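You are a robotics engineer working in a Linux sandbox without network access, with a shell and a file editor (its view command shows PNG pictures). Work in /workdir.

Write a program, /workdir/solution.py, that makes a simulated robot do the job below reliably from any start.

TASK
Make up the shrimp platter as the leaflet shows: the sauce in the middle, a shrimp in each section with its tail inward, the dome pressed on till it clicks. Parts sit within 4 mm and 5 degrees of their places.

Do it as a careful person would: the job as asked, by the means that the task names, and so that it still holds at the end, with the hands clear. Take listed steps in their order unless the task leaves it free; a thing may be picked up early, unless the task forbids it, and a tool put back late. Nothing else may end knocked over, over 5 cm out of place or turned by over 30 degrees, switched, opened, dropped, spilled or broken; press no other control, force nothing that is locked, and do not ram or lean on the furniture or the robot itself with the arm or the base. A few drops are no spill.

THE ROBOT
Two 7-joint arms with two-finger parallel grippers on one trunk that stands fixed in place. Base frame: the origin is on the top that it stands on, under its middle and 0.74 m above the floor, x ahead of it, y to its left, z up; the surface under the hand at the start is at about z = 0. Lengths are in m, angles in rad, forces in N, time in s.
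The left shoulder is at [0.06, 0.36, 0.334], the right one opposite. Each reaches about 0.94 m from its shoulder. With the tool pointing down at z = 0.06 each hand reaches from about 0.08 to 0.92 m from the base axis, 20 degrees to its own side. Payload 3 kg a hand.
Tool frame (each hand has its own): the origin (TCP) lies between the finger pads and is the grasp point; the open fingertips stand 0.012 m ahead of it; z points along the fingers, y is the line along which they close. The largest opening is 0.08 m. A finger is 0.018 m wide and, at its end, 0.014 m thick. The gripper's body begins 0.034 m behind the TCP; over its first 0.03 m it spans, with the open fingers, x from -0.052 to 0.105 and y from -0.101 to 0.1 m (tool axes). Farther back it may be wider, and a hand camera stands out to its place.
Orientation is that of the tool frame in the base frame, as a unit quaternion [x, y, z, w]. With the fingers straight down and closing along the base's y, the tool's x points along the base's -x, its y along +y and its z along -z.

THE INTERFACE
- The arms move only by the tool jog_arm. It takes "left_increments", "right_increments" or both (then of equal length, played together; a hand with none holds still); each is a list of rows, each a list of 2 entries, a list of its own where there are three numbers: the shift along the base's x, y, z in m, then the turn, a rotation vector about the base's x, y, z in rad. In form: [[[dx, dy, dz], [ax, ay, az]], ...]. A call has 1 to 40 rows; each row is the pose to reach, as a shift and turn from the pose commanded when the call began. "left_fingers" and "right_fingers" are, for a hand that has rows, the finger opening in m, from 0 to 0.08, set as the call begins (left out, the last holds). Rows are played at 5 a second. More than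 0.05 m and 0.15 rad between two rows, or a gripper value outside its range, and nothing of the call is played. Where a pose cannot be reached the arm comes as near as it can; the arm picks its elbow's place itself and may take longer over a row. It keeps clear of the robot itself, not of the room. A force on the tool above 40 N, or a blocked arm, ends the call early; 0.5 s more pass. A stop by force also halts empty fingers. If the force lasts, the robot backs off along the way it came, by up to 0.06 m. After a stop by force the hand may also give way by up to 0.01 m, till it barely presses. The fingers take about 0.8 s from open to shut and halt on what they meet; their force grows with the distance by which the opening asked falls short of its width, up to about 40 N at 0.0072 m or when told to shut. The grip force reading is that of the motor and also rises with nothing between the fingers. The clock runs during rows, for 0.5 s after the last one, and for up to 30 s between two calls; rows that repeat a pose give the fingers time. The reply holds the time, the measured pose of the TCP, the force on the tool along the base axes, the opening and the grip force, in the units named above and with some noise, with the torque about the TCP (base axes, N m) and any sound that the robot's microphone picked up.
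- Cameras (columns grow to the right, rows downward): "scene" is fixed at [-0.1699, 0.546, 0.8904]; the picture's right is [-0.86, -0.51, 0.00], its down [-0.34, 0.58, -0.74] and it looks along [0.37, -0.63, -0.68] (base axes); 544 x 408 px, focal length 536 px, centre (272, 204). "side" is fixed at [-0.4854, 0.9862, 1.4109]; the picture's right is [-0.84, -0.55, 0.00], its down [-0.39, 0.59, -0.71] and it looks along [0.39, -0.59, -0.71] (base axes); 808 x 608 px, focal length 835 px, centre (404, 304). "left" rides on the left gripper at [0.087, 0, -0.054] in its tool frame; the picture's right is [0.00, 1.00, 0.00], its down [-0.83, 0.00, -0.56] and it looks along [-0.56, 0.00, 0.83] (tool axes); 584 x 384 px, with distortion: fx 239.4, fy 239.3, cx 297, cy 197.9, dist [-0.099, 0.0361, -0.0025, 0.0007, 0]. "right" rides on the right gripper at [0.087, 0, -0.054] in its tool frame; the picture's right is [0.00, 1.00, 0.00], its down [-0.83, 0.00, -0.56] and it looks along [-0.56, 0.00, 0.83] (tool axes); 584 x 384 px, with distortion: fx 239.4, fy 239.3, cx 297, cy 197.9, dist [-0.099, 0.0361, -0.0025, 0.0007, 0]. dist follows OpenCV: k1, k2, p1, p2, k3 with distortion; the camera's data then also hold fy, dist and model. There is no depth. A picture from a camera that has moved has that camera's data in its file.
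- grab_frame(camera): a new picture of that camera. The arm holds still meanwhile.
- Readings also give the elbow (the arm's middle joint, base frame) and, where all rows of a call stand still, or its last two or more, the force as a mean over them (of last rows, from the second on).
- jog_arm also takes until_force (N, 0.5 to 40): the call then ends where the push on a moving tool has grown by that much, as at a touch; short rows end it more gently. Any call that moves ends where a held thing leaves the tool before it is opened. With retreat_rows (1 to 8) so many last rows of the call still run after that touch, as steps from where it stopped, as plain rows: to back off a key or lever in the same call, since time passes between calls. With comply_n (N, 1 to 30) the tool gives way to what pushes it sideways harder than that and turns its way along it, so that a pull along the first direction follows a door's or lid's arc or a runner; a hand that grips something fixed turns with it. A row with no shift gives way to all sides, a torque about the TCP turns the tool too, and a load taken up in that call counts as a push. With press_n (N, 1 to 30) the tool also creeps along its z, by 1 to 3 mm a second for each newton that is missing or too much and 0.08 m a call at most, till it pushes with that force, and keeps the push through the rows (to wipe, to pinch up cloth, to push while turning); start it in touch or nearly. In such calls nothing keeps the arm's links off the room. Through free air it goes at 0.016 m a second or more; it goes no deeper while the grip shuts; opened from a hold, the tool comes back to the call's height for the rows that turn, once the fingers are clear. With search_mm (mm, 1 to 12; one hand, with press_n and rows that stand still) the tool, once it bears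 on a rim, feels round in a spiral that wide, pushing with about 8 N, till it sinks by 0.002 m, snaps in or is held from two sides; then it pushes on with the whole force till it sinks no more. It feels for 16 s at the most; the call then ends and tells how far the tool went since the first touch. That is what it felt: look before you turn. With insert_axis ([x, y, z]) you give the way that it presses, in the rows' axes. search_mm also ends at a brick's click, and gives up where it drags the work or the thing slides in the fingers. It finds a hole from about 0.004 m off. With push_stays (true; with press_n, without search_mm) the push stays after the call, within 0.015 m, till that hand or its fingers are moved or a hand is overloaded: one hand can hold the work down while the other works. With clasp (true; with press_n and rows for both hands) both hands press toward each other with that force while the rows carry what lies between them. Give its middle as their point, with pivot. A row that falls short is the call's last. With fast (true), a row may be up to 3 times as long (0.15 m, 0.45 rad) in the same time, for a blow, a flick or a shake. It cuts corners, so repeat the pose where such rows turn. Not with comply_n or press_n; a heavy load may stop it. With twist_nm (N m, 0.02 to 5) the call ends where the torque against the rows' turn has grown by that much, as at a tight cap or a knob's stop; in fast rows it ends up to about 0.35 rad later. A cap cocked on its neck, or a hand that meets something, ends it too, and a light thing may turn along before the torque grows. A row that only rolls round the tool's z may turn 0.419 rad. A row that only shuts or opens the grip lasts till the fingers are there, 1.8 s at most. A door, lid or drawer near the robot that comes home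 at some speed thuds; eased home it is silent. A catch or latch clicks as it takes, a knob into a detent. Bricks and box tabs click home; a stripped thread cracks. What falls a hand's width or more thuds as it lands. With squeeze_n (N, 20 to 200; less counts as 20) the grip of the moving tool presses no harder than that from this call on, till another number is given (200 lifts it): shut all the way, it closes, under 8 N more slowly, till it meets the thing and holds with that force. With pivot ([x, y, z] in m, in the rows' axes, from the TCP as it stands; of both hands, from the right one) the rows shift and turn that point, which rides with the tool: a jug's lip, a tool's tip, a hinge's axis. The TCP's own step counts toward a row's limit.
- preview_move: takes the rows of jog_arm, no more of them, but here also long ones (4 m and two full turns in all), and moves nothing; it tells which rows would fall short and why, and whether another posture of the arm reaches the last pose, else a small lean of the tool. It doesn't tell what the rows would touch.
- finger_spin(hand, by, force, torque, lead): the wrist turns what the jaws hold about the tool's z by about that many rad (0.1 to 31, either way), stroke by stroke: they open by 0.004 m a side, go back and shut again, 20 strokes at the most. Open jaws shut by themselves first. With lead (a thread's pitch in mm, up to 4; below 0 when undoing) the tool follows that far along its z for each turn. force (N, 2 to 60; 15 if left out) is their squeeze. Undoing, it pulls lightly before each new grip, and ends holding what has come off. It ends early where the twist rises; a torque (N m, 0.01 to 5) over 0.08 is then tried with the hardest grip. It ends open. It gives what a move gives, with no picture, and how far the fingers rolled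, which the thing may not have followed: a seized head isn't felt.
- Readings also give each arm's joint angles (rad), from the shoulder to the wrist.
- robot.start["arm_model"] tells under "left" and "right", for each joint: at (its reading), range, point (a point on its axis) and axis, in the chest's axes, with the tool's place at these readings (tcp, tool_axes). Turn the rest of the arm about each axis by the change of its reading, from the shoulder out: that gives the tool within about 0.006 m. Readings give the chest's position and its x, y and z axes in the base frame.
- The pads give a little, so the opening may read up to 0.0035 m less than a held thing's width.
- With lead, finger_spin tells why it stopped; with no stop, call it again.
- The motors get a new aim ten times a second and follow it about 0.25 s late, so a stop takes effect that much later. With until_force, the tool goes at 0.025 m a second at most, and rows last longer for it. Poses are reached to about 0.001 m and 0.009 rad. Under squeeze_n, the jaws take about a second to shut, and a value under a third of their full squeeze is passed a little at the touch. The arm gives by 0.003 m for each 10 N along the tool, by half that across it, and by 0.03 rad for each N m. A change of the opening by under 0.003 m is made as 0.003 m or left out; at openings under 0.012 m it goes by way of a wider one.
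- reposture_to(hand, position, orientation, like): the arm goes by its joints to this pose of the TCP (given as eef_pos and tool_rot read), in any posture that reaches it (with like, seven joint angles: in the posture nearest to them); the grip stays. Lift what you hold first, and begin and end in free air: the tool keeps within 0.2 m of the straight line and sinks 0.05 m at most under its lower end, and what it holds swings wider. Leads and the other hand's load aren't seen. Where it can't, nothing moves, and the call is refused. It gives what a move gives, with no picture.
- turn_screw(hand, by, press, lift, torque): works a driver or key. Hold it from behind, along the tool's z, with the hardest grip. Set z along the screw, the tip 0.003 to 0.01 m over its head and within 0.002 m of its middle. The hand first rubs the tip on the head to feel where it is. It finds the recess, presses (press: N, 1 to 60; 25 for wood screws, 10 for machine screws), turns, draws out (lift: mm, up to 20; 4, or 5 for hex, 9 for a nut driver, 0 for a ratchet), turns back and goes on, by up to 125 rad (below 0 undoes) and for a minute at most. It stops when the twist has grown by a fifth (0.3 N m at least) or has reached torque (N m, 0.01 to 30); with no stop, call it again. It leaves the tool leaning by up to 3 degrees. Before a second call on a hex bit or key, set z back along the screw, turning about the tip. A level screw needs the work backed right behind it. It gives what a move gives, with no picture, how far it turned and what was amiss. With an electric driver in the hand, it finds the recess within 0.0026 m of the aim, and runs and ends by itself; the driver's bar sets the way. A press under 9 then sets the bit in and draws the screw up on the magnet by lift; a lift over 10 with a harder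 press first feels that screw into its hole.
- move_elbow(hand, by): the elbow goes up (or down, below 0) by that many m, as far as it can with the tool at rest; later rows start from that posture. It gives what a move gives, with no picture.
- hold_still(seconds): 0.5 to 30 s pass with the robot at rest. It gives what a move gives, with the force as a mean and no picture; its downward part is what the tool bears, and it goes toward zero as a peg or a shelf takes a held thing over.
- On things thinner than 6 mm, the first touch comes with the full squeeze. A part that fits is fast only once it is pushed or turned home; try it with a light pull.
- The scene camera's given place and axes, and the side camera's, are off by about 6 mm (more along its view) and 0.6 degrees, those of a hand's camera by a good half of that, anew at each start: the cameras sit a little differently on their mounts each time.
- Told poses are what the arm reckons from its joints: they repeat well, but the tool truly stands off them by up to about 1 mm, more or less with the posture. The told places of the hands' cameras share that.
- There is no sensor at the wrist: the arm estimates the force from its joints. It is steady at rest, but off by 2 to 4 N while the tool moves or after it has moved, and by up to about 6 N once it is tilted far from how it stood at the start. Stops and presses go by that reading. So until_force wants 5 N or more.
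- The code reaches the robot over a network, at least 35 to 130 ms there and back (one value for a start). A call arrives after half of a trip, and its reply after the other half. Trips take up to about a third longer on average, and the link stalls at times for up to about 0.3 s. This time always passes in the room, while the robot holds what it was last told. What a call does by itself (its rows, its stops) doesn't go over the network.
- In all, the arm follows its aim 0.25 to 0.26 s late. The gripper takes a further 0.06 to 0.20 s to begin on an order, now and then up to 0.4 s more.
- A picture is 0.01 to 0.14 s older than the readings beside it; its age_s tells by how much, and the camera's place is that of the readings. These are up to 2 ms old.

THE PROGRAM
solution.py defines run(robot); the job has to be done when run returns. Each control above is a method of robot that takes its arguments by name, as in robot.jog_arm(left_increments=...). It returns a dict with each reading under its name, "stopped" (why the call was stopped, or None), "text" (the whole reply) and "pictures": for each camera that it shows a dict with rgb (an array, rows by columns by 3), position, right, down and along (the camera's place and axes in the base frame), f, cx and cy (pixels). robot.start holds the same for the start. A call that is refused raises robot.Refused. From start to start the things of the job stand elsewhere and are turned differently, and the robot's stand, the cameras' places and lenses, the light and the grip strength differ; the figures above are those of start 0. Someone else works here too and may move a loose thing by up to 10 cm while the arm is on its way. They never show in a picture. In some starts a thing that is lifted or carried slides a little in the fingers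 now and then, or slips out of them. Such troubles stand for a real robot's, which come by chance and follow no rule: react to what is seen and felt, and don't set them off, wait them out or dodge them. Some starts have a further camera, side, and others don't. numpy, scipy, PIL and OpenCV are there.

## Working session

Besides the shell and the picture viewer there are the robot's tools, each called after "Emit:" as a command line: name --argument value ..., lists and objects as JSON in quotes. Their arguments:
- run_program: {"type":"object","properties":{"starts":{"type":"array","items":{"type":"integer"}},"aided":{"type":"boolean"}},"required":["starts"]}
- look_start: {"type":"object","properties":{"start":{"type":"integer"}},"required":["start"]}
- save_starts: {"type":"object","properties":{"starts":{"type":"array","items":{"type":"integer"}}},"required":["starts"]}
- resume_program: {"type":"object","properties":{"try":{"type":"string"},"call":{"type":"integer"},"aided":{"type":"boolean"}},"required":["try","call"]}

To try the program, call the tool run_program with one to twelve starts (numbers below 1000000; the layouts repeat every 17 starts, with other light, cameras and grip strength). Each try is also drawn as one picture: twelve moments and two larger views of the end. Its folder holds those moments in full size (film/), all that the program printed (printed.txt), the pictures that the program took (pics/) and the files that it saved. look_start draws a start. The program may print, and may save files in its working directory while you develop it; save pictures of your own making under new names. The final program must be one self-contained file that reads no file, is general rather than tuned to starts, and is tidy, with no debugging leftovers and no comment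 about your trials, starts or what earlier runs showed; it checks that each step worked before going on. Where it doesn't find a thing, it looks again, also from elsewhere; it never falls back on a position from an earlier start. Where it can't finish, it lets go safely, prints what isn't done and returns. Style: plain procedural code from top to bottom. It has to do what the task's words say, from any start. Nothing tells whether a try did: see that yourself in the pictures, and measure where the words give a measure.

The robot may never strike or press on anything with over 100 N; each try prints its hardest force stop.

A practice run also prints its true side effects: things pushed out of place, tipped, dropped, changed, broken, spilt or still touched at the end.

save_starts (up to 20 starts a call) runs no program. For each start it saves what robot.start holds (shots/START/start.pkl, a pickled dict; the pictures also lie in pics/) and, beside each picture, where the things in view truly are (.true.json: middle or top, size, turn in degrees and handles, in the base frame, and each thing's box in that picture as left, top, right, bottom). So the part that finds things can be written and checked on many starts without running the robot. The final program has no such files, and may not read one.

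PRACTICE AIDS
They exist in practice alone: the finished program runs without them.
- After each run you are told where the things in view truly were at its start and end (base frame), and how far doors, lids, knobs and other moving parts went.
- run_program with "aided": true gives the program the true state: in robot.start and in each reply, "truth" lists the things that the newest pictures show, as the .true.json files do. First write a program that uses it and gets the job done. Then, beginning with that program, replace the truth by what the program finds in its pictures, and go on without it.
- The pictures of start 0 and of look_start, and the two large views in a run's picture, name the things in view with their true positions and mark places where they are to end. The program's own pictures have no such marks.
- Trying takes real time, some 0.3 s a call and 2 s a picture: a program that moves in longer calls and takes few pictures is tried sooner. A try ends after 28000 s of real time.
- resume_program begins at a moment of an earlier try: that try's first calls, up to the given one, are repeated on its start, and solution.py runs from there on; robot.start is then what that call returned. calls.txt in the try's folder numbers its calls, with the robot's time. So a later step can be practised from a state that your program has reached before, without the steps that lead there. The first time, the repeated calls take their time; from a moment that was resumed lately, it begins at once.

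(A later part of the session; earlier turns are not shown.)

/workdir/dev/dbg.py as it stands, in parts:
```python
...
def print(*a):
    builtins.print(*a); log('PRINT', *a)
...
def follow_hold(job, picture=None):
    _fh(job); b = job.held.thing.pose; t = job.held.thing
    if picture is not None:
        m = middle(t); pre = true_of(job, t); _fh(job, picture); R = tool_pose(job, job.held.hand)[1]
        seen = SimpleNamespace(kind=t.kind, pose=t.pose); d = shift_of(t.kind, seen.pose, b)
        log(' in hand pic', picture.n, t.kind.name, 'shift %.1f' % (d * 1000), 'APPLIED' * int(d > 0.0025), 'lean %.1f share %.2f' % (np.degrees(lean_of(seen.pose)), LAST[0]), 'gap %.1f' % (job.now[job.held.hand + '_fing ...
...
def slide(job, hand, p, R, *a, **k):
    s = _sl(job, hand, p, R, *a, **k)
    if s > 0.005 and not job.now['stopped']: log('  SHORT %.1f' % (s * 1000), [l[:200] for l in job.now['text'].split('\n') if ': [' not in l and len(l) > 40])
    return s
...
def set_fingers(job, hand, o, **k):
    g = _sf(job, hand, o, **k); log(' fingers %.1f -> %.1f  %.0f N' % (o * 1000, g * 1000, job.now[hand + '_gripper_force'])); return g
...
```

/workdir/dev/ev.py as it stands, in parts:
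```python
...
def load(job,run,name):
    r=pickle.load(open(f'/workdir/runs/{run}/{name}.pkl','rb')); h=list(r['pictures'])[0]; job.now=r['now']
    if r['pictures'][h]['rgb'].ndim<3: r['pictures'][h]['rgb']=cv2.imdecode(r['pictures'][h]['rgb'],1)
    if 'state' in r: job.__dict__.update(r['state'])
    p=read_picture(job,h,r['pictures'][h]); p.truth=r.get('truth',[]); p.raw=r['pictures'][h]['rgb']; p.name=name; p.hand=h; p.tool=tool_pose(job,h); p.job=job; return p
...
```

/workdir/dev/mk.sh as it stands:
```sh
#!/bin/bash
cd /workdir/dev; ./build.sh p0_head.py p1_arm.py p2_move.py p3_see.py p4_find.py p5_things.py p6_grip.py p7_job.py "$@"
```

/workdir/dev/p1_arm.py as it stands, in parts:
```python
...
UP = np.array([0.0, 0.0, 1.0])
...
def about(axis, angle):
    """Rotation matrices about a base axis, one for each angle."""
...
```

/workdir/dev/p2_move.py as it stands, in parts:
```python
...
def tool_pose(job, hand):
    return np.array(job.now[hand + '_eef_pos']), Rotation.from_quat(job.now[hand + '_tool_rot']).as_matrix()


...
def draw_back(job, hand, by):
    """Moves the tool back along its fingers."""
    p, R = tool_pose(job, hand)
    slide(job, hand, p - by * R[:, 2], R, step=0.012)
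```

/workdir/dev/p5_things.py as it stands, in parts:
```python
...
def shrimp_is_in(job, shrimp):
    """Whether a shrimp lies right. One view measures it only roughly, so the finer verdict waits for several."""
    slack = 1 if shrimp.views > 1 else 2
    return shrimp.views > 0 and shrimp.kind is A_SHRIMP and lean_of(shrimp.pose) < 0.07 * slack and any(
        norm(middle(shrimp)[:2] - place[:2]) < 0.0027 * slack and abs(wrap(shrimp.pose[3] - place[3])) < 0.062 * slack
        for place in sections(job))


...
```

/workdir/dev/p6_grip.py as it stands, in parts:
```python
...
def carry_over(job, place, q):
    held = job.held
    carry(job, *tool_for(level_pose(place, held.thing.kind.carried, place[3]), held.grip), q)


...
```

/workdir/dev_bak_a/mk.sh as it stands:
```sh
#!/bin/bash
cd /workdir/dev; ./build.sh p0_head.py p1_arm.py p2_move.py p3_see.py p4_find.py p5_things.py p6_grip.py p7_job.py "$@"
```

```bash
cd /workdir/dev; W=190 ./lg 052_start411 0 1200 "choose\|PRINT\|STOP\|SHORT\|found\|REACH\|lifted\|CHECK\|nudge" | head -90
```

```text
[55] CHECK 0.8/-0.7 0.7/3.5 4.6/0.4! 1.0/0.2 1.9/-1.3 2.7/-1.4! 0.7/-1.5 1.1/-1.4
[55] found 8 upturned 0 platter (0.269 0.201 0.000 y-1.5) board [ 309. -160.] [252. 278.] mount [ 1.3 -1.4 3.6 1.8 4.2 -2.4] [ 1.5 0.7 2.7 0.6 -3.6 3.2]
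[55] CH (0.179 0.199 0.007 y178.9) right place op 27 dir -85 pitch -12 follow 0.30 cost 5.2 rise 1.4 [1. 0.5 0.3 2. 0. 0.8 1.2]
[72] CH (0.178 0.199 0.007 y179.2) right place op 27 dir -85 pitch -12 follow 0.30 cost 5.2 rise 1.4 [1. 0.5 0.3 2. 0. 0.8 1.2]
[85] CH (0.176 0.198 0.007 y170.0) right place op 27 dir -85 pitch 0 follow 0.30 cost 1.5 rise 0.0 [ 1.4 0.5 -0. 2.1 -0. 0.7 1.5]
[89] CH (0.172 0.200 0.007 y155.7) right fetch [-21. -13. 3.5] op 19 dir 0 pitch 0 cost 10.0 rise 0.0 [ 1.3 0.5 0. 2.1 -0. 0.6 0.2]
[102] lifted gap 10.3 17 N
[113] CH (0.206 0.263 0.007 y132.1) right place op 27 dir 95 pitch 0 follow 0.30 cost 1.5 rise 0.0 [ 1.2 0.6 0.2 1.8 -0.1 0.8 -1. ]
[126] lifted gap 19.8 18 N
[136] CH (0.320 -0.100 0.008 y137.8) right place op 30 dir 95 pitch 8 cost 0.7 rise 0.0 [ 0.2 0. 0.5 2.8 0.4 0.3 -2.1]
[140] CH (0.322 -0.111 0.008 y159.2) right place op 30 dir 95 pitch 8 cost 0.7 rise 0.0 [ 0.2 0. 0.5 2.8 0.2 0.4 -2.4]
[151] lifted gap 19.6 20 N
[193] REF it found no way there [ 1.9 0.5 -0.7 1.9 -0. 0.9 -1.3]
[194] REF it found no way there [ 1.9 0.5 -0.7 1.9 -0. 0.9 -1.3]
[197] CHECK 3.2/-0.4! 0.6/-0.3 0.9/3.7! 1.0/0.5 2.0/-1.3 1.2/0.3 1.0/-1.5 0.8/-1.1
[197] CH (0.269 0.289 0.007 y91.7) right place op 27 dir 95 pitch 0 follow 0.30 cost 1.5 rise 0.0 [ 1.1 0.7 0.1 1.6 0. 0.8 -0.5]
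[210] lifted gap 19.6 20 N
[220] CH (0.182 0.199 0.007 y177.6) right place op 27 dir 95 pitch 0 follow 0.30 cost 1.5 rise 0.0 [ 1.4 0.5 -0.1 2.1 0. 0.7 -1.8]
[233] lifted gap 19.8 20 N
[273] CHECK 1.6/-1.1 1.8/-2.0 0.7/-0.5 1.9/-1.2 1.0/0.5 1.2/0.2 0.9/-1.6 1.0/-1.0
[273] choose dome (0.356 0.512 0.000 y0.0) left place [ 0. 0. 71.] op 56 dir -60 pitch 8 cost 0.7 rise 0.0 [-0.7 -0.2 0.2 2.8 0.1 0.7 -3.1]
[289] lifted gap 28.8 38 N
[303] nudge -1.0 z 95.1 F [-1.1, 0.0, -0.8] 
[304] nudge -1.0 z 95.1 F [-0.7, -0.4, 2.4] 
[305] nudge -1.0 z 95.0 F [-2.2, -0.3, 7.6] 
[306] nudge -1.0 z 94.9 F [-0.2, -1.9, 10.6] 
[307] STOP jog_arm stopped in row 1 (left hand): the force on the tool passed its limit at 40 N (th 'snap' {}
[307] nudge -1.0 z 93.9 F [-1.9, -1.1, -3.0] snap
[308] nudge -0.9 z 93.9 F [-4.5, -0.4, 2.9] 
[312] PRINT The shrimp platter is made up and its dome has clicked home.
[312] PRINT VERDICT cup 2.2 z25 1.0/0/0 2.4/-1/0 2.1/1/0 2.0/-1/0 1.6/-1/0 2.0/-1/0 1.2/1/0 1.3/-1/0 dome 0.0 z56
[312] PRINT calls 312 pics 52 time 1598 cpu 62
```

Emit:
resume_program --try "046_start411" --call 686 --aided false

```text
start 411: the program ran to its end; ended at 1236 s after 175 calls; force stops 1, the hardest at 40 N; side effects: none; picture: runs/053_start411/film.png
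truly, at the start (base frame, m): blue shrimp platter middle [0.269, 0.2, 0.012], turned 88.0 degrees; cocktail sauce cup middle [0.203, -0.083, 0.026], turned 27.0 degrees; cooked shrimp middle [0.405, -0.343, 0.008], turned -166.0 degrees; cooked shrimp middle [0.371, 0.011, 0.008], turned -162.0 degrees; cooked shrimp middle [0.242, 0.005, 0.008], turned 152.0 degrees; cooked shrimp middle [0.469, 0.2, 0.008], turned 16.0 degrees; cooked shrimp middle [0.4, -0.185, 0.016], turned 107.0 degrees; cooked shrimp middle [0.034, -0.186, 0.008], turned 167.0 degrees; cooked shrimp middle [0.485, 0.009, 0.008], turned -43.0 degrees; cooked shrimp middle [0.3, -0.225, 0.016], turned -31.0 degrees; clear platter dome middle [0.354, 0.514, 0.042], turned 7.0 degrees; shrimp platter leaflet middle [0.592, -0.265, 0.133], turned -90.0 degrees; blue cutting board middle [0.308, -0.16, 0.004], turned -90.0 degrees; chicken piece middle [0.317, -0.36, 0.02], turned -97.0 degrees
truly, at the end (base frame, m): blue shrimp platter middle [0.27, 0.202, 0.012], turned 88.0 degrees; cocktail sauce cup middle [0.268, 0.2, 0.025], turned 28.0 degrees; cooked shrimp middle [0.269, 0.115, 0.015], turned -92.0 degrees; cooked shrimp middle [0.207, 0.14, 0.015], turned -138.0 degrees; cooked shrimp middle [0.33, 0.263, 0.015], turned 44.0 degrees; cooked shrimp middle [0.269, 0.289, 0.015], turned 93.0 degrees; cooked shrimp middle [0.33, 0.14, 0.015], turned -47.0 degrees; cooked shrimp middle [0.183, 0.201, 0.015], turned 179.0 degrees; cooked shrimp middle [0.208, 0.263, 0.015], turned 131.0 degrees; cooked shrimp middle [0.356, 0.202, 0.015], turned -3.0 degrees; clear platter dome middle [0.27, 0.202, 0.056], turned -28.0 degrees; blue cutting board middle [0.308, -0.16, 0.004], turned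 -90.0 degrees
The shrimp platter is made up and its dome has clicked home.
calls 175 pics 30 time 1236 cpu 44
```

```bash
cd /workdir/dev; cat > st3.py <<'EOF'
import pickle,glob,sys,numpy as np
np.set_printoptions(precision=1,suppress=True,linewidth=200)
for run in sys.argv[1:]:
    fs=sorted(glob.glob('/workdir/runs/%s/p[0-9]*.pkl'%run))
    print(run)
    last=None
    for f in fs[-7:]:
        T=pickle.load(open(f,'rb')).get('truth',[])
        P=[o for o in T if 'blue shrimp' in o['name']]
        if not P: continue
        c=np.array(P[0]['centre'])
        C=[o for o in T if 'cocktail' in o['name']]; D=[o for o in T if 'dome' in o['name']]
        S=[np.array(o['centre'])-c for o in T if 'cooked' in o['name']]
        print(' ',f[-8:-4],c*1000,P[0]['yaw'],'cup',(np.array(C[0]['centre'])-c)*1000 if C else None,'shr mean',len(S),np.mean(S,0)*1000 if S else None,'dome',(np.array(D[0]['centre'])-c)*1000 if D else None)
EOF
python st3.py 051_start411 052_start411 040_start204 040_start207 041_start313 041_start318; W=190 ./lg 052_start411 55 100; W=190 ./lg 053_start411 0 1000 "CHECK\|choose\|nudge"
```

```text
051_start411
  p043 [270. 201.  12.] 88.0 cup [-1. -2. 13.] shr mean 8 [-1.1 -0.4  3. ] dome [ 84. 313.  30.]
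  p044 [270. 201.  12.] 88.0 cup [-1. -2. 13.] shr mean 8 [-1.1 -0.4  3. ] dome [ 84. 313.  30.]
  p045 [270. 201.  12.] 88.0 cup [-1. -2. 13.] shr mean 8 [-1.1 -0.4  3. ] dome [ 84. 313.  30.]
  p046 [270. 201.  12.] 88.0 cup [-1. -2. 13.] shr mean 8 [-1.1 -0.4  3. ] dome [ 84. 313.  30.]
  p047 [270. 201.  12.] 88.0 cup [-1. -2. 13.] shr mean 8 [-1.1 -0.4  3. ] dome [ 84. 313.  30.]
  p048 [270. 201.  12.] 88.0 cup [-1. -2. 13.] shr mean 8 [-1.1 -0.4  3. ] dome [ 0.  1. 85.]
  p049 [268. 201.  12.] 88.0 cup [-1. -1. 13.] shr mean 8 [-0.5  0.1  3. ] dome [ 0.  0. 44.]
052_start411
  p045 [269. 202.  12.] 88.0 cup [-1. -2. 13.] shr mean 8 [-0.5 -0.4  3. ] dome [ 85. 312.  30.]
  p046 [269. 202.  12.] 88.0 cup [-1. -2. 13.] shr mean 8 [-0.5 -0.4  3. ] dome [ 85. 312.  30.]
  p047 [269. 202.  12.] 88.0 cup [-1. -2. 13.] shr mean 8 [-0.5 -0.4  3. ] dome [ 85. 312.  30.]
  p048 [269. 202.  12.] 88.0 cup [-1. -2. 13.] shr mean 8 [-0.5 -0.4  3. ] dome [ 85. 312.  30.]
  p049 [269. 202.  12.] 88.0 cup [-1. -2. 13.] shr mean 8 [-0.5 -0.4  3. ] dome [ 85. 312.  30.]
  p050 [269. 202.  12.] 88.0 cup [-1. -2. 13.] shr mean 8 [-0.5 -0.4  3. ] dome [ 0.  1. 85.]
  p051 [269. 202.  12.] 88.0 cup [-1. -2. 13.] shr mean 8 [-1.1 -0.4  3. ] dome [ 0.  0. 44.]
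040_start204
  p067 [357. -11.  12.] -91.0 cup [ 0.  3. 13.] shr mean 8 [-0.2  0.1  3. ] dome [-10. 310.  30.]
  p068 [357. -11.  12.] -91.0 cup [ 0.  3. 13.] shr mean 8 [-0.2  0.1  3. ] dome [-10. 310.  30.]
  p069 [357. -11.  12.] -91.0 cup [ 0.  3. 13.] shr mean 8 [-0.2  0.1  3. ] dome [-10. 310.  30.]
  p070 [357. -11.  12.] -91.0 cup [ 0.  3. 13.] shr mean 8 [-0.2  0.1  3. ] dome [-10. 310.  30.]
  p071 [357. -11.  12.] -91.0 cup [ 0.  3. 13.] shr mean 8 [-0.2  0.1  3. ] dome [-10. 310.  30.]
  p072 [357. -11.  12.] -91.0 cup [ 0.  3. 13.] shr mean 8 [-0.2  0.1  3. ] dome [ 0.  0. 85.]
  p073 [357. -11.  12.] -91.0 cup [ 0.  3. 13.] shr mean 8 [-0.2  0.4  3. ] dome [ 0.  0. 44.]
040_start207
  p079 [269. 200.  12.] 88.0 cup [-1.  0. 13.] shr mean 8 [-0.6  0.7  3. ] dome [ 85. 314.  30.]
  p080 [269. 200.  12.] 88.0 cup [-1.  0. 13.] shr mean 8 [-0.6  0.7  3. ] dome [ 85. 314.  30.]
  p081 [269. 200.  12.] 88.0 cup [-1.  0. 13.] shr mean 8 [-0.6  0.7  3. ] dome [ 85. 314.  30.]
  p082 [269. 200.  12.] 88.0 cup [-1.  0. 13.] shr mean 8 [-0.6  0.7  3. ] dome [ 85. 314.  30.]
  p083 [269. 200.  12.] 88.0 cup [-1.  0. 13.] shr mean 8 [-0.6  0.7  3. ] dome [ 85. 314.  30.]
  p084 [269. 200.  12.] 88.0 cup [-1.  0. 13.] shr mean 8 [-0.6  0.7  3. ] dome [-1.  1. 85.]
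  p085 [269. 200.  12.] 88.0 cup [-1.  0. 13.] shr mean 8 [-0.9  0.7  3. ] dome [ 0.  0. 44.]
041_start313
  p093 [323. 133.  12.] -91.0 cup [-2.  0. 13.] shr mean 8 [-1.3 -0.   3. ] dome [ 90. 350.  30.]
  p094 [323. 133.  12.] -91.0 cup [-2.  0. 13.] shr mean 8 [-1.3 -0.   3. ] dome [ 90. 350.  30.]
  p095 [323. 133.  12.] -91.0 cup [-2.  0. 13.] shr mean 8 [-1.3 -0.   3. ] dome [ 90. 350.  30.]
  p096 [323. 133.  12.] -91.0 cup [-2.  0. 13.] shr mean 8 [-1.3 -0.   3. ] dome [ 90. 350.  30.]
  p097 [323. 133.  12.] -91.0 cup [-2.  0. 13.] shr mean 8 [-1.3 -0.   3. ] dome [ 90. 350.  30.]
  p098 [323. 133.  12.] -91.0 cup [-2.  0. 13.] shr mean 8 [-1.3 -0.   3. ] dome [-1.  0. 85.]
  p099 [323. 133.  12.] -91.0 cup [-2.  0. 13.] shr mean 8 [-1.3  0.2  3. ] dome [ 0.  0. 44.]
041_start318
  p080 [255. 150.  12.] 178.0 cup [ 1.  1. 13.] shr mean 8 [ 0.6 -0.4  3. ] dome [ 49. 299.  30.]
  p081 [255. 150.  12.] 178.0 cup [ 1.  1. 13.] shr mean 8 [ 0.6 -0.4  3. ] dome [ 49. 299.  30.]
  p082 [255. 150.  12.] 178.0 cup [ 1.  1. 13.] shr mean 8 [ 0.6 -0.4  3. ] dome [ 49. 299.  30.]
  p083 [255. 150.  12.] 178.0 cup [ 1.  1. 13.] shr mean 8 [ 0.6 -0.4  3. ] dome [ 49. 299.  30.]
  p084 [255. 150.  12.] 178.0 cup [ 1.  1. 13.] shr mean 8 [ 0.6 -0.4  3. ] dome [ 49. 299.  30.]
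  p085 [255. 150.  12.] 178.0 cup [ 1.  1. 13.] shr mean 8 [ 0.6 -0.4  3. ] dome [ 0.  1. 86.]
  p086 [255. 150.  12.] 178.0 cup [ 1.  0. 13.] shr mean 8 [ 0.6 -0.6  3. ] dome [ 0.  0. 44.]
[55] PP [6, 7, 8, 9, 10, 11] (0.269 0.201 0.000 y0.0) [ 0. -0.] share 1.00
[55] locate sauce cup pic [6, 7, 8, 9, 10, 11] (0.268 0.199 0.007 y0.0) moved 2.0 share 0.94 REL [-1. -2.1] 0.0
[55] CHECK 0.8/-0.7 0.7/3.5 4.6/0.4! 1.0/0.2 1.9/-1.3 2.7/-1.4! 0.7/-1.5 1.1/-1.4
[55] found 8 upturned 0 platter (0.269 0.201 0.000 y-1.5) board [ 309. -160.] [252. 278.] mount [ 1.3 -1.4 3.6 1.8 4.2 -2.4] [ 1.5 0.7 2.7 0.6 -3.6 3.2]
[55] CH (0.179 0.199 0.007 y178.9) right place op 27 dir -85 pitch -12 follow 0.30 cost 5.2 rise 1.4 [1. 0.5 0.3 2. 0. 0.8 1.2]
[62] LS [12] (0.178 0.200 0.007 y179.3) moved 0.5 share 0.90 err [-0.3 0. 0. ] yaw 0.3 REL [4.5 1.6] 0.8
[65] LS [13] (0.178 0.199 0.007 y179.2) moved 0.7 share 0.78 err [-0.5 -0.6 0. ] yaw 0.2 REL [4.7 2.2] 0.7
[69] feel 1.3 [ 0.2 -0. -1.3] z 25.0 F [ 2. -1.6 0. ]
[70] fingers 13.0 -> 13.3 1 N
[71] fingers 27.0 -> 27.0 0 N
[72] CH (0.178 0.199 0.007 y179.2) right place op 27 dir -85 pitch -12 follow 0.30 cost 5.2 rise 1.4 [1. 0.5 0.3 2. 0. 0.8 1.2]
[75] LS [14] (0.176 0.198 0.007 y170.0) moved 2.1 share 0.82 err [-0.5 -0.3 0. ] yaw -0.0 REL [6.7 3. ] -8.5
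[78] LS [15] (0.176 0.198 0.007 y170.0) moved 0.3 share 0.77 err [-0.3 -0.2 0. ] yaw 0.0 REL [6.5 2.8] -8.5
[82] feel 1.5 [ 0.4 0.8 -1.2] z 24.9 F [0.9 0. 1.7]
[83] fingers 13.0 -> 13.3 0 N
[84] fingers 27.0 -> 27.3 0 N
[85] CH (0.176 0.198 0.007 y170.0) right place op 27 dir -85 pitch 0 follow 0.30 cost 1.5 rise 0.0 [ 1.4 0.5 -0. 2.1 -0. 0.7 1.5]
[89] LS [16] (0.172 0.200 0.007 y155.7) moved 4.1 share 0.77 err [-0.1 0.1 0. ] yaw 0.7 REL [10.3 1.6] -22.8
[89] CH (0.172 0.200 0.007 y155.7) right fetch [-21. -13. 3.5] op 19 dir 0 pitch 0 cost 10.0 rise 0.0 [ 1.3 0.5 0. 2.1 -0. 0.6 0.2]
[94] LS [17] (0.173 0.199 0.007 y154.9) moved 1.1 share 0.86 err [ 0.8 -0.4 0. ] yaw -0.1 REL [9.4 2.2] -23.6
[97] LS [18] (0.173 0.199 0.007 y155.0) moved 0.7 share 0.79 err [ 0.2 -0.6 0. ] yaw 0.0 REL [10. 2.3] -23.5
[100] feel 0.6 [-0. -0.1 -0.6] z 19.6 F [ 0.2 -1.9 0.2]
[54] CHECK 0.9/-0.6 0.7/3.4 2.0/-1.6 4.6/0.1! 0.9/0.0 2.8/-2.8! 0.7/-1.9 1.2/-1.3
[54] CH (0.179 0.199 0.007 y178.6) right place op 27 dir -85 pitch -12 follow 0.30 cost 5.2 rise 1.4 [1. 0.5 0.3 2. 0. 0.8 1.2]
[80] CH (0.206 0.262 0.007 y130.7) right place op 27 dir 95 pitch 0 follow 0.30 cost 1.5 rise 0.0 [ 1.2 0.6 0.2 1.8 -0.1 0.8 -1. ]
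[136] CHECK 1.2/0.2 0.7/-0.6 0.3/-3.3 0.7/3.5 1.8/-1.3 1.0/0.0 0.9/-1.7 1.0/-1.1
[136] choose dome (0.356 0.511 0.000 y0.0) left place [ 0. 0. 71.] op 56 dir -60 pitch 8 cost 0.7 rise 0.0 [-0.7 -0.2 0.2 2.8 0.1 0.7 -3.1]
[166] nudge -1.0 z 95.6 F [0.7, -0.6, -0.3] 
[167] nudge -1.0 z 95.1 F [-0.8, -1.0, 4.5] 
[168] nudge -1.0 z 95.0 F [-3.0, 1.5, 10.7] 
[169] nudge -1.0 z 94.9 F [-4.9, -0.3, 13.7] 
[170] nudge -1.0 z 94.1 F [0.0, 1.1, -0.4] snap
[171] nudge -0.1 z 94.1 F [1.0, 1.6, -2.4] 
```

```bash
cd /workdir/dev; cat inj.py; ls ../runs | tail -42 | tr '\n' ' '
```

```text
ROUNDS = 20
DROPS = {'sauce cup': [0.112, 0.125, 0.135, 0.12, 0.128]}
_carry = carry
def carry(job, p, R, q):
    held = job.held; name = held.thing.kind.name
    if DROPS.get(name) and norm(p[:2] - job.platter[:2]) < 0.03:
        d = DROPS[name].pop(0); here, axes = tool_pose(job, held.hand)
        away = (here - p) * [1, 1, 0]; away /= norm(away)
        _carry(job, p + d * away, R, q)
        print('INJECT drop', name, d)
        set_fingers(job, held.hand, 0.08); draw_back(job, held.hand, 0.01); set_fingers(job, held.hand, held.asked, rows=5)
        follow_hold(job)
    _carry(job, p, R, q)
ROUNDS = 10
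def put_shrimps(job): raise RuntimeError('cup done')
034_start10 035_start10 036_start13 036_start14 036_start15 036_start16 037_start213 037_start214 037_start217 037_start222 038_start16 039_start214 039_start217 040_start204 040_start206 040_start207 040_start208 040_start209 040_start210 041_start313 041_start314 041_start317 041_start318 041_start320 041_start321 042_start321 043_start321 044_start321 045_start408 045_start409 045_start410 045_start411 045_start412 045_start413 046_start411 047_start411 048_start411 049_start411 050_start413 051_start411 052_start411 053_start411 
```

```bash
cd /workdir/dev; cat > inj2.py <<'EOF'

ROUNDS = 12
RNG = np.random.default_rng(); DROP_AT = [5, 7, 7]
_lis = lay_in_section
def lay_in_section(job, place, q):
    held = job.held
    if DROP_AT and sum(bool(shrimp_is_in(job, s)) for s in job.shrimps) >= DROP_AT[0]:
        DROP_AT.pop(0)
        carry_over(job, place, q)
        p, R = tool_pose(job, held.hand)
        inward = (job.platter[:3] - p) * [1, 1, 0]; inward /= norm(inward)
        d = RNG.uniform(-0.005, 0.025) * inward + RNG.choice([-1, 1]) * RNG.uniform(0.01, 0.05) * np.cross(UP, inward) + 0.01 * UP
        slide(job, held.hand, p + d, R @ about('y', RNG.uniform(-0.3, 0.3)))
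        print('INJECT drop', (d * 1000).round())
        set_fingers(job, held.hand, 0.0225); set_fingers(job, held.hand, 0.04); draw_back(job, held.hand, 0.01); set_fingers(job, held.hand, held.asked, rows=5)
        follow_hold(job)
    _lis(job, place, q)
EOF
./mk.sh dbg.py inj2.py
```

```text
(no output)
```

Emit:
run_program --starts '[513,514,515,516]' --aided true

```text
start 513: the program ran to its end; ended at 1628 s after 992 calls; force stops 0; side effects: none; picture: runs/054_start513/film.png
truly, at the start (base frame, m): blue shrimp platter middle [0.269, 0.2, 0.012], turned 88.0 degrees; cocktail sauce cup middle [0.203, -0.083, 0.026], turned 27.0 degrees; cooked shrimp middle [0.405, -0.343, 0.008], turned -166.0 degrees; cooked shrimp middle [0.371, 0.011, 0.008], turned -162.0 degrees; cooked shrimp middle [0.242, 0.005, 0.008], turned 152.0 degrees; cooked shrimp middle [0.469, 0.199, 0.008], turned 16.0 degrees; cooked shrimp middle [0.4, -0.185, 0.016], turned 107.0 degrees; cooked shrimp middle [0.034, -0.186, 0.008], turned 167.0 degrees; cooked shrimp middle [0.485, 0.009, 0.008], turned -43.0 degrees; cooked shrimp middle [0.3, -0.225, 0.016], turned -31.0 degrees; clear platter dome middle [0.354, 0.514, 0.042], turned 7.0 degrees; shrimp platter leaflet middle [0.592, -0.265, 0.133], turned -90.0 degrees; blue cutting board middle [0.308, -0.16, 0.004], turned -90.0 degrees
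truly, at the end (base frame, m): blue shrimp platter middle [0.269, 0.2, 0.012], turned 88.0 degrees; cocktail sauce cup middle [0.269, 0.199, 0.025], turned 28.0 degrees; cooked shrimp middle [0.207, 0.138, 0.015], turned -137.0 degrees; cooked shrimp middle [0.268, 0.113, 0.015], turned -91.0 degrees; cooked shrimp middle [0.331, 0.261, 0.015], turned 44.0 degrees; cooked shrimp middle [0.309, 0.255, 0.023], turned 90.0 degrees; cooked shrimp middle [0.356, 0.199, 0.015], turned -1.0 degrees; cooked shrimp middle [0.182, 0.2, 0.015], turned 179.0 degrees; cooked shrimp middle [0.208, 0.262, 0.015], turned 134.0 degrees; cooked shrimp middle [0.331, 0.138, 0.015], turned -48.0 degrees; clear platter dome middle [0.354, 0.514, 0.042], turned 7.0 degrees; blue cutting board middle [0.308, -0.16, 0.004], turned -90.0 degrees
truly, parts that move: third window sash turns from 0 (shut) to 80 (open) degrees: 0 at the start, 0 to 0 on the way, 0 at the end
INJECT drop [-14. -18.  10.]
the shrimp has slipped out of the fingers; looking again
the arm is blocked; looking again
the arm is blocked; looking again
the arm is blocked; looking again
the arm is blocked; looking again
INJECT drop [-14.   3.  10.]
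the shrimp has slipped out of the fingers; looking again
INJECT drop [ 39. -21.  10.]
the shrimp has slipped out of the fingers; looking again
only 6 shrimps are seen; looking again
only 6 shrimps are seen; looking again
only 6 shrimps are seen; looking again
only 6 shrimps are seen; looking again
only 6 shrimps are seen; looking again
Not done: 2 of the sections lack a shrimp that lies right; the dome is not pressed home
VERDICT  cup 1.0 z25 1.4/0/0 0.3/1/0 0.4/1/0 24.1/47/17 0.3/1/0 1.1/1/0 0.4/1/0 1.4/-1/0 dome 325.3 z42
calls 973 pics 164 time 1627 cpu 273

start 514: the program ran to its end; ended at 4846 s after 3125 calls; force stops 0; side effects: none; picture: runs/054_start514/film.png
truly, at the start (base frame, m): blue shrimp platter middle [0.38, 0.084, 0.012], turned -88.0 degrees; cocktail sauce cup middle [0.435, -0.203, 0.026], turned 7.0 degrees; cooked shrimp middle [0.262, -0.098, 0.016], turned 16.0 degrees; cooked shrimp middle [0.121, -0.106, 0.008], turned 14.0 degrees; cooked shrimp middle [0.268, -0.291, 0.016], turned 5.0 degrees; cooked shrimp middle [0.376, -0.119, 0.016], turned -142.0 degrees; cooked shrimp middle [0.489, -0.394, 0.008], turned 30.0 degrees; cooked shrimp middle [0.359, -0.291, 0.016], turned -10.0 degrees; cooked shrimp middle [0.065, -0.223, 0.008], turned -8.0 degrees; cooked shrimp middle [0.492, -0.28, 0.016], turned -168.0 degrees; clear platter dome middle [0.322, 0.418, 0.042], turned -69.0 degrees; shrimp platter leaflet middle [0.647, -0.303, 0.133], turned -89.0 degrees; blue cutting board middle [0.358, -0.21, 0.004], turned -90.0 degrees; chicken piece middle [0.367, -0.41, 0.02], turned -97.0 degrees; celery piece middle [0.306, -0.41, 0.017], turned -75.0 degrees; chicken piece middle [0.367, -0.471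, 0.02], turned -71.0 degrees
truly, at the end (base frame, m): blue shrimp platter middle [0.38, 0.081, 0.012], turned -88.0 degrees; cocktail sauce cup middle [0.381, 0.08, 0.025], turned 97.0 degrees; cooked shrimp middle [0.325, 0.013, 0.015], turned -127.0 degrees; cooked shrimp middle [0.377, -0.004, 0.015], turned -103.0 degrees; cooked shrimp middle [0.436, 0.147, 0.015], turned 47.0 degrees; cooked shrimp middle [0.466, 0.087, 0.015], turned 3.0 degrees; cooked shrimp middle [0.317, 0.138, 0.015], turned 139.0 degrees; cooked shrimp middle [0.446, 0.024, 0.015], turned -45.0 degrees; cooked shrimp middle [0.296, 0.036, 0.02], turned -66.0 degrees; cooked shrimp middle [0.374, 0.167, 0.015], turned 92.0 degrees; clear platter dome middle [0.322, 0.418, 0.042], turned -69.0 degrees; blue cutting board middle [0.358, -0.21, 0.004], turned -90.0 degrees; shrimp platter leaflet middle [0.647, -0.303, 0.133], turned -89.0 degrees; chicken piece middle [0.367, -0.41, 0.02], turned -97.0 degrees; celery piece middle [0.306, -0.41, 0.017], turned -75.0 degrees; sausage piece middle [0.245, -0.41, 0.02], turned -106.0 degrees
truly, parts that move: third window sash turns from 0 (shut) to 80 (open) degrees: 0 at the start, 0 to 0 on the way, 0 at the end
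INJECT drop [28. 39. 10.]
the shrimp has slipped out of the fingers; looking again
INJECT drop [15. 17. 10.]
the shrimp has slipped out of the fingers; looking again
INJECT drop [ 16. -18.  10.]
the shrimp has slipped out of the fingers; looking again
the shrimp has slipped out of the fingers; looking again
the shrimp has slipped out of the fingers; looking again
the shrimp has slipped out of the fingers; looking again
the shrimp has slipped out of the fingers; looking again
the shrimp is not where it was seen; looking again
stopped (left hand): the held thing left the tool; the commanded pose is now the measured one; looking again
stopped (left hand): the held thing left the tool; the commanded pose is now the measured one; looking again
the shrimps do not come to lie in their places; looking again
the shrimp has slipped out of the fingers; looking again
Not done: 3 of the sections lack a shrimp that lies right; the dome is not pressed home
VERDICT  cup 1.4 z25 4.2/6/0 1.1/-1/0 2.1/0/0 1.1/1/0 1.9/2/0 1.4/-2/0 33.3/67/15 1.1/0/0 dome 342.0 z42
calls 3125 pics 422 time 4846 cpu 484

start 515: the program ran to its end; ended at 1832 s after 1110 calls; force stops 0; side effects: none; picture: runs/054_start515/film.png
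truly, at the start (base frame, m): blue shrimp platter middle [0.365, 0.148, 0.012], turned -93.0 degrees; cocktail sauce cup middle [0.44, -0.102, 0.026], turned 82.0 degrees; cooked shrimp middle [0.449, -0.325, 0.008], turned 2.0 degrees; cooked shrimp middle [0.258, -0.175, 0.016], turned -113.0 degrees; cooked shrimp middle [0.238, -0.262, 0.016], turned -65.0 degrees; cooked shrimp middle [0.302, -0.052, 0.016], turned -96.0 degrees; cooked shrimp middle [0.344, -0.157, 0.016], turned 11.0 degrees; cooked shrimp middle [0.338, -0.273, 0.016], turned 83.0 degrees; cooked shrimp middle [0.194, -0.07, 0.014], turned -31.0 degrees; cooked shrimp middle [0.451, -0.207, 0.016], turned -18.0 degrees; clear platter dome middle [0.327, 0.444, 0.042], turned -85.0 degrees; shrimp platter leaflet middle [0.643, -0.197, 0.133], turned -88.0 degrees; chicken piece middle [0.367, -0.36, 0.02], turned -97.0 degrees; chicken piece middle [0.367, -0.421, 0.02], turned -71.0 degrees; blue cutting board middle [0.344, -0.159, 0.004], turned -89.0 degrees; small glass lid middle [0.528, -0.575, 0.026], turned -90.0 degrees
truly, at the end (base frame, m): blue shrimp platter middle [0.365, 0.148, 0.012], turned -93.0 degrees; cocktail sauce cup middle [0.363, 0.148, 0.025], turned 172.0 degrees; cooked shrimp middle [0.306, 0.211, 0.015], turned 131.0 degrees; cooked shrimp middle [0.427, 0.207, 0.015], turned 43.0 degrees; cooked shrimp middle [0.29, 0.201, 0.026], turned -148.0 degrees; cooked shrimp middle [0.363, 0.06, 0.015], turned -95.0 degrees; cooked shrimp middle [0.424, 0.085, 0.015], turned -48.0 degrees; cooked shrimp middle [0.451, 0.146, 0.015], turned -2.0 degrees; cooked shrimp middle [0.367, 0.234, 0.015], turned 88.0 degrees; cooked shrimp middle [0.302, 0.087,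 0.015], turned -140.0 degrees; clear platter dome middle [0.327, 0.444, 0.042], turned -85.0 degrees; blue cutting board middle [0.344, -0.159, 0.004], turned -89.0 degrees; shrimp platter leaflet middle [0.643, -0.197, 0.133], turned -88.0 degrees
truly, parts that move: third window sash turns from 0 (shut) to 80 (open) degrees: 0 at the start, 0 to 0 on the way, 0 at the end
INJECT drop [-49.   1.  10.]
the shrimp has slipped out of the fingers; looking again
INJECT drop [17. 43. 10.]
the shrimp has slipped out of the fingers; looking again
only 7 shrimps are seen; looking again
INJECT drop [17. 49. 10.]
the shrimp has slipped out of the fingers; looking again
only 7 shrimps are seen; looking again
the shrimp is not where it was seen; looking again
only 7 shrimps are seen; looking again
no hand can get at the shrimps that are left; looking again
the shrimp is not where it was seen; looking again
only 7 shrimps are seen; looking again
only 7 shrimps are seen; looking again
only 7 shrimps are seen; looking again
Not done: 1 of the sections lack a shrimp that lies right; the dome is not pressed home
VERDICT  cup 2.0 z25 0.5/0/0 1.2/1/0 21.5/80/15 1.4/-2/0 0.5/0/0 0.9/1/0 0.9/1/0 1.5/-1/0 dome 298.4 z42
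calls 1110 pics 200 time 1832 cpu 330

start 516: the program ran to its end; ended at 4159 s after 2565 calls; force stops 0; side effects: none; picture: runs/054_start516/film.png
truly, at the start (base frame, m): blue shrimp platter middle [0.341, 0.171, 0.012], turned -92.0 degrees; cocktail sauce cup middle [0.488, -0.092, 0.026], turned -147.0 degrees; cooked shrimp middle [0.121, 0.024, 0.008], turned -132.0 degrees; cooked shrimp middle [0.268, -0.24, 0.016], turned 19.0 degrees; cooked shrimp middle [0.495, -0.204, 0.016], turned -77.0 degrees; cooked shrimp middle [0.319, -0.016, 0.016], turned 175.0 degrees; cooked shrimp middle [0.179, -0.195, 0.008], turned -166.0 degrees; cooked shrimp middle [0.277, -0.148, 0.016], turned -104.0 degrees; cooked shrimp middle [0.354, -0.134, 0.016], turned 177.0 degrees; cooked shrimp middle [0.434, -0.207, 0.016], turned -81.0 degrees; clear platter dome middle [0.393, 0.499, 0.042], turned -108.0 degrees; shrimp platter leaflet middle [0.642, -0.215, 0.133], turned -90.0 degrees; blue cutting board middle [0.358, -0.11, 0.004], turned -90.0 degrees; chicken piece middle [0.367, -0.31, 0.02], turned -97.0 degrees; chicken piece middle [0.367, -0.371, 0.02], turned -71.0 degrees; celery piece middle [0.306, -0.31, 0.017], turned -75.0 degrees
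truly, at the end (base frame, m): blue shrimp platter middle [0.341, 0.169, 0.012], turned -92.0 degrees; cocktail sauce cup middle [0.339, 0.17, 0.025], turned 123.0 degrees; cooked shrimp middle [0.273, 0.125, 0.018], turned -130.0 degrees; cooked shrimp middle [0.286, 0.096, 0.015], turned -130.0 degrees; cooked shrimp middle [0.279, 0.232, 0.015], turned 132.0 degrees; cooked shrimp middle [0.428, 0.168, 0.015], turned -2.0 degrees; cooked shrimp middle [0.341, 0.256, 0.015], turned 86.0 degrees; cooked shrimp middle [0.336, -0.061, 0.016], turned -20.0 degrees; cooked shrimp middle [0.401, 0.108, 0.015], turned -47.0 degrees; cooked shrimp middle [0.401, 0.23, 0.015], turned 44.0 degrees; clear platter dome middle [0.393, 0.499, 0.042], turned -108.0 degrees; blue cutting board middle [0.358, -0.11, 0.004], turned -90.0 degrees
truly, parts that move: third window sash turns from 0 (shut) to 80 (open) degrees: 0 at the start, 0 to 0 on the way, 0 at the end
INJECT drop [ 8. 29. 10.]
the shrimp has slipped out of the fingers; looking again
the shrimp has slipped out of the fingers; looking again
INJECT drop [ 20. -33.  10.]
the shrimp has slipped out of the fingers; looking again
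the shrimp is not where it was seen; looking again
the shrimp has slipped out of the fingers; looking again
the shrimp has slipped out of the fingers; looking again
the shrimp is not where it was seen; looking again
the shrimp is not where it was seen; looking again
the shrimp has slipped out of the fingers; looking again
stopped (left hand): the held thing left the tool; the commanded pose is now the measured one; looking again
the shrimp is not where it was seen; looking again
the shrimp is not where it was seen; looking again
Not done: 3 of the sections lack a shrimp that lies right; the dome is not pressed home
VERDICT  cup 2.2 z25 17.9/7/9 14.3/7/0 1.7/-1/0 0.3/0/0 1.1/-2/0 143.3/72/0 1.2/0/0 2.1/1/0 dome 334.1 z42
calls 2565 pics 367 time 4159 cpu 419
```

```bash
cd /workdir/dev; W=200 ./lg 054_start513 0 1200 "PRINT\|STOP\|SHORT\|found\|REACH\|CHECK\|REFUSED" | cut -c1-230 | head -70
```

```text
[52] CHECK
[52] found 8 upturned 0 platter (0.268 0.199 0.000 y-1.7) board [ 304. -155.] [250. 280.] mount [ 1.4 1. -5.9 0. -0.6 5.9] [-3.9 1.4 -1.8 -5.4 -6.4 -4.5]
[266] PRINT INJECT drop [-14. -18. 10.]
[270] PRINT the shrimp has slipped out of the fingers
[345] CHECK 0.5/1.0 0.5/0.4 0.9/-0.5 1.4/-1.7 0.9/0.9 20.7/1.7!
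[345] found 8 upturned 0 platter (0.269 0.200 0.000 y-2.0) board [ 308. -160.] [252. 276.] mount [ 1.6 0.6 -6.1 -0.8 -0.9 5.7] [-3.8 1.5 -1.8 -6.2 -6.8 -4.4]
[374] REF it found no way there [-0.4 -1.3 -0.6 1.3 1.3 1.8 -0.6]
[375] REF it found no way there [-0.4 -1.3 -0.6 1.3 1.3 1.8 -0.6]
[395] REF it found no way there [ 1. -0.7 0.2 1.8 0.4 0.9 -1.4]
[395] REF it found no way there [ 1.1 -0.6 0.6 1.7 -0.1 1.1 -1.3]
[395] REF it found no way there [ 1.2 -0.6 0.8 1.7 -0.3 1.2 -1.3]
[396] REF it found no way there [ 1.2 -0.6 0.8 1.7 -0.3 1.2 -1.3]
[397] SHORT 29.9 ["left hand out of reach, approached as far as the arm can: row 3 (row 3: the arm would meet the robot's body; short by 0.014 m and 0.035 rad)"]
[397] PRINT the arm is blocked
[420] REF it found no way there [ 0.8 -1.5 0.1 2.4 1.4 1.1 -0.4]
[420] REF it found no way there [ 0.9 -1.3 0.5 2.2 1.1 1. -0.1]
[421] REF it found no way there [ 0.9 -1.3 0.5 2.2 1.1 1. -0.1]
[422] REF it found no way there [ 0.9 -1.3 0.5 2.2 1.1 1. -0.1]
[423] SHORT 21.4 ["left hand out of reach, approached as far as the arm can: row 2 (row 2: the arm would meet the robot's body; short by 0.006 m and 0.017 rad)"]
[423] PRINT the arm is blocked
[475] CHECK 0.5/0.2 0.6/0.8 1.3/-1.8 0.9/-0.4 1.0/0.9 0.4/0.8
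[475] found 8 upturned 0 platter (0.268 0.200 0.000 y-2.0) board [ 308. -160.] [252. 276.] mount [ 1.3 0.1 -6.2 -1.8 -0.5 6.4] [-3.6 1.8 -1.7 -5.2 -6.7 -4.2]
[477] REF it found no way there [ 0.2 -1.5 0.7 2. 1.3 0. 1. ]
[478] REF it found no way there [ 0.2 -1.5 0.7 2. 1.3 0. 1. ]
[479] REF it found no way there [ 0.2 -1.5 0.7 2. 1.3 0. 1. ]
[479] REF it found no way there [ 0.1 -1.5 0.6 2. 1.3 0.1 1.1]
[481] REF it found no way there [ 0.2 -1.5 0.7 2. 1.3 0. 1. ]
[481] REF it found no way there [ 0.2 -1.5 0.6 2. 1.3 0. 1.1]
[482] SHORT 38.2 ["left hand out of reach, approached as far as the arm can: row 1 (row 1: the arm would meet the robot's body; short by 0.008 m and 0.017 rad)"]
[482] PRINT the arm is blocked
[482] REF it found no way there [ 0.1 -1.5 0.5 2.1 1.3 0.2 1. ]
[483] SHORT 49.4 ["left hand out of reach, approached as far as the arm can: row 2 (row 2: the arm would meet the robot's body; short by 0.017 m and 0.052 rad)"]
[483] PRINT the arm is blocked
[535] CHECK 0.5/0.2 0.6/0.9 1.3/-1.8 0.9/-0.4 0.9/0.9 0.4/0.7
[535] found 8 upturned 0 platter (0.268 0.199 0.000 y-2.0) board [ 308. -160.] [252. 276.] mount [ 1.5 0.8 -6. -0.5 -0.4 6.2] [-3.7 1.3 -1.7 -5.1 -6.6 -3.1]
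[535] REF it found no way there [ 0.1 -1.6 -0.2 2.9 1.5 1.2 0.8]
[558] REF it found no way there [ 1. 0.3 -0. 2.4 0. 0.4 -1.2]
[615] PRINT INJECT drop [-14. 3. 10.]
[619] PRINT the shrimp has slipped out of the fingers
[689] CHECK 0.3/0.4 0.6/0.8 1.3/-1.6 0.9/-0.5 0.7/1.0 10.8/-6.4! 0.8/1.0 0.3/0.7
[689] found 8 upturned 0 platter (0.268 0.200 0.000 y-2.0) board [ 307. -160.] [252. 278.] mount [ 1. 0.8 -6.1 -0.3 0.6 7.7] [-3.2 1.2 -1.7 -6.7 -8.4 -5.2]
[707] PRINT INJECT drop [ 39. -21. 10.]
[711] PRINT the shrimp has slipped out of the fingers
[774] CHECK 0.5/0.2 0.6/0.9 1.3/-1.8 0.8/-0.4 0.6/1.3 0.4/0.6
[774] found 6 upturned 0 platter (0.268 0.199 0.000 y-2.0) board [ 308. -161.] [276. 254.] mount [ 1.6 0.3 -6. -1.1 -1.5 6.9] [-3.6 1.1 -1.6 -6.3 -7.4 -4.1]
[774] PRINT only 6 shrimps are seen
[824] CHECK 0.5/0.3 0.6/0.9 1.4/-1.9 0.9/-0.5 0.8/0.8 0.3/0.9
[824] found 6 upturned 0 platter (0.269 0.200 0.000 y-2.0) board [ 307. -160.] [252. 278.] mount [ 1.7 1. -6. 0.1 -1.1 4.7] [-3.5 1. -1.6 -6.4 -7.5 -4.6]
[824] PRINT only 6 shrimps are seen
[874] CHECK 0.7/0.7 0.6/1.0 1.5/-1.5 1.1/-0.1 0.9/1.0 0.2/1.0
[874] found 6 upturned 0 platter (0.268 0.199 0.000 y-2.3) board [ 308. -160.] [252. 276.] mount [ 1.7 0.4 -6.1 -1. -1.9 8.7] [-3.4 1.6 -1.8 -5.5 -7.7 -3.9]
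[874] PRINT only 6 shrimps are seen
[923] CHECK 0.6/0.9 0.7/1.1 0.4/0.4 1.2/-1.7 0.9/-0.4 0.3/0.9
[923] found 6 upturned 0 platter (0.269 0.200 0.000 y-2.0) board [ 307. -160.] [278. 252.] mount [ 1.3 0.2 -6. -2. -0.1 6.2] [-3.3 1.7 -1.6 -4.8 -8.7 -3.9]
[923] PRINT only 6 shrimps are seen
[973] CHECK 0.5/0.3 0.6/0.8 1.3/-1.8 0.8/-0.5 0.6/1.0 0.4/0.8
[973] found 6 upturned 0 platter (0.268 0.200 0.000 y-2.0) board [ 307. -160.] [252. 278.] mount [ 1.3 0.2 -6.1 -1.7 -0.1 7.5] [-3.3 1.6 -1.7 -5.6 -8.6 -4.3]
[973] PRINT only 6 shrimps are seen
[973] PRINT Not done: 2 of the sections lack a shrimp that lies right; the dome is not pressed home
[973] PRINT VERDICT cup 1.0 z25 1.4/0/0 0.3/1/0 0.4/1/0 24.1/47/17 0.3/1/0 1.1/1/0 0.4/1/0 1.4/-1/0 dome 325.3 z42
[973] PRINT calls 973 pics 164 time 1627 cpu 273
```

```bash
cd /workdir/dev; cat ev.py; cat lg; grep -c "slipped\|left the tool" ../runs/0[34]*/printed.txt | grep -v ":0"
```

```text
import pickle,glob,os,time,sys
exec(''.join(open('/workdir/dev/'+f).read() for f in ('p0_head.py','p1_arm.py','p2_move.py','p3_see.py','p4_find.py','p5_things.py','p6_grip.py','p7_job.py')))
np.set_printoptions(precision=1,suppress=True,linewidth=200)
RUNS=['010_start1','010_start7','010_start16','010_start9','010_start12','010_start6','014_start114','014_start107','014_start2','014_start109']
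def newjob(): return SimpleNamespace(mount={h:np.zeros(6) for h in SIDE},wood={},leaflet=None)
def load(job,run,name):
    r=pickle.load(open(f'/workdir/runs/{run}/{name}.pkl','rb')); h=list(r['pictures'])[0]; job.now=r['now']
    if r['pictures'][h]['rgb'].ndim<3: r['pictures'][h]['rgb']=cv2.imdecode(r['pictures'][h]['rgb'],1)
    if 'state' in r: job.__dict__.update(r['state'])
    p=read_picture(job,h,r['pictures'][h]); p.truth=r.get('truth',[]); p.raw=r['pictures'][h]['rgb']; p.name=name; p.hand=h; p.tool=tool_pose(job,h); p.job=job; return p
def pic(run,n): return load(newjob(),run,'p%03d'%n)
def names(run,pre): return sorted(os.path.basename(f)[:-4] for f in glob.glob(f'/workdir/runs/{run}/{pre}.pkl'))
def setup(run):
    job=newjob(); S=[load(job,run,n) for n in 'sl1 sl0 sl2 sr1 sr0 sr2'.split()]
    T=pickle.load(open(f'/workdir/runs/{run}/truth.pkl','rb')); job.g=lambda n:[o for o in T if n in o['name']]
    job.leaflet,job.platter,m=pickle.load(open(f'/workdir/dev/cache_{run}.pkl','rb'))
    for h in SIDE: job.mount[h][:]=m[h]
    return job,S
def save(name,img): cv2.imwrite('/workdir/dev/'+name,np.ascontiguousarray(img[...,::-1]) if img.ndim==3 else img)
def mosaic(tiles,w,name='m1.png'):
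    tiles=list(tiles)+[tiles[0]*0]*(-len(tiles)%w); save(name,np.vstack([np.hstack(tiles[i:i+w]) for i in range(0,len(tiles),w)]))
def true_pose(p,name='cooked',near=None):
    near=p.tool[0] if near is None else near
    o=min([o for o in p.truth if name in o['name']],key=lambda o:norm(np.subtract(o['centre'],near)[:2]))
    return level_pose(o['centre'],o['centre'][2]-o['size'][2]/2,np.radians(o['yaw']))
def overlay(p,shapes,pose,k=3,half=70,reach=3,edges=False):
    im=cv2.resize(p.raw,None,fx=k,fy=k,interpolation=cv2.INTER_CUBIC)
    for sh in shapes:
        pts,uv,n=outline(p,sh,pose)
        for u in uv: cv2.circle(im,tuple(((u+.5)*k).astype(int).tolist()),1,(0,255,0),-1)
        if edges:
            e=find_edges(p,sh,pose,reach)
            for u in e[1][e[3]]: cv2.circle(im,tuple(((u+.5)*k).astype(int).tolist()),1,(255,255,0),-1)
    if half is None: return im
    c=(project(p,pose[:3]+0.01*UP)*k).astype(int); im=np.pad(im,((half*k,)*2,(half*k,)*2,(0,0)))
    return im[c[1]:c[1]+2*half*k,c[0]:c[0]+2*half*k]
def gaps(hand,q,oq):
    P=ball_places(hand, q); out=[]
    for nm,B in (('mast',STAND_BALLS[5:21]),('brk',STAND_BALLS[:5]),('arm',arm_balls(OTHER[hand],oq))):
        G=cdist(P,B[:,:3])-B[:,3]-BALLS[:,3,None]; G[LINK_OF_BALL<2]=9; i,j=np.unravel_index(G.argmin(),G.shape)
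        out.append('%s %.0f (L%d b%d %s)'%(nm,G.min()*1000,LINK_OF_BALL[i],i,(P[i]*100).round().astype(int)))
    return ' '.join(out)
def gaps(hand,q,oq):
    P=ball_places(hand,q); out=[]
    b=np.hypot(P[:,0]-.06,abs(P[:,1])-.36)-.1; f=np.where(P[:,2]>.145,np.hypot(np.maximum(b,0),P[:,2]-.145),b)-BALLS[:,3]
    O=arm_balls(OTHER[hand],oq)-[0,0,0,.03]
    for nm,G in [(nm,(cdist(P,B[:,:3])-B[:,3]-BALLS[:,3,None]).min(1)) for nm,B in (('mast',STAND_BALLS[5:21]),('brk',STAND_BALLS[:5]),('col',STAND_BALLS[21:]),('sh',O[:3]),('arm',O[3:]))]+[('foot',f)]:
        a,h=G[(LINK_OF_BALL>=2)&(LINK_OF_BALL<6)].min()*1000,G[LINK_OF_BALL==6].min()*1000
        out.append('%s %s/%s'%(nm,'%.0f'%a if a<70 else '-','%.0f'%h if h<70 else '-') if min(a,h)<70 else '')
    return ' '.join(out)
#!/bin/bash
# lg run from to [grep-pattern]
awk -F'[][]' -v a=$2 -v b=$3 '($2>=a && $2<=b)' /workdir/runs/$1/log.txt | grep -- "${4:-.}" | grep -v "fingers 80" | sed 's/ locate shrimp pic/ LS/; s/platter pic/PP/; s/ l0\.0)/)/; s/ tilt 0//g; s/choose shrimp/CH/; s/ *\[-3.5  7.   7. \]//; s/follow 0.26 //; s/ t [0-9.]* \[/ [/; s/in hand pic/IH/; s/; the commanded pose.*//; s/(the readings are.*//; s/REFUSED reposture_to/REF/; s/; nothing moved//; s/; looking again//; s/  */ /g; s/\(\.[0-9][0-9][0-9]\)[0-9]/\1/g' | cut -c1-${W:-170}
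../runs/033_start10/printed.txt:1
../runs/034_start10/printed.txt:1
../runs/035_start10/printed.txt:1
../runs/036_start13/printed.txt:4
../runs/037_start213/printed.txt:1
../runs/037_start214/printed.txt:5
../runs/037_start217/printed.txt:2
../runs/039_start217/printed.txt:1
../runs/040_start204/printed.txt:1
../runs/040_start206/printed.txt:1
../runs/040_start207/printed.txt:1
../runs/041_start317/printed.txt:1
../runs/041_start318/printed.txt:1
../runs/042_start321/printed.txt:4
../runs/043_start321/printed.txt:2
../runs/044_start321/printed.txt:2
../runs/045_start412/printed.txt:1
../runs/046_start411/printed.txt:2
```

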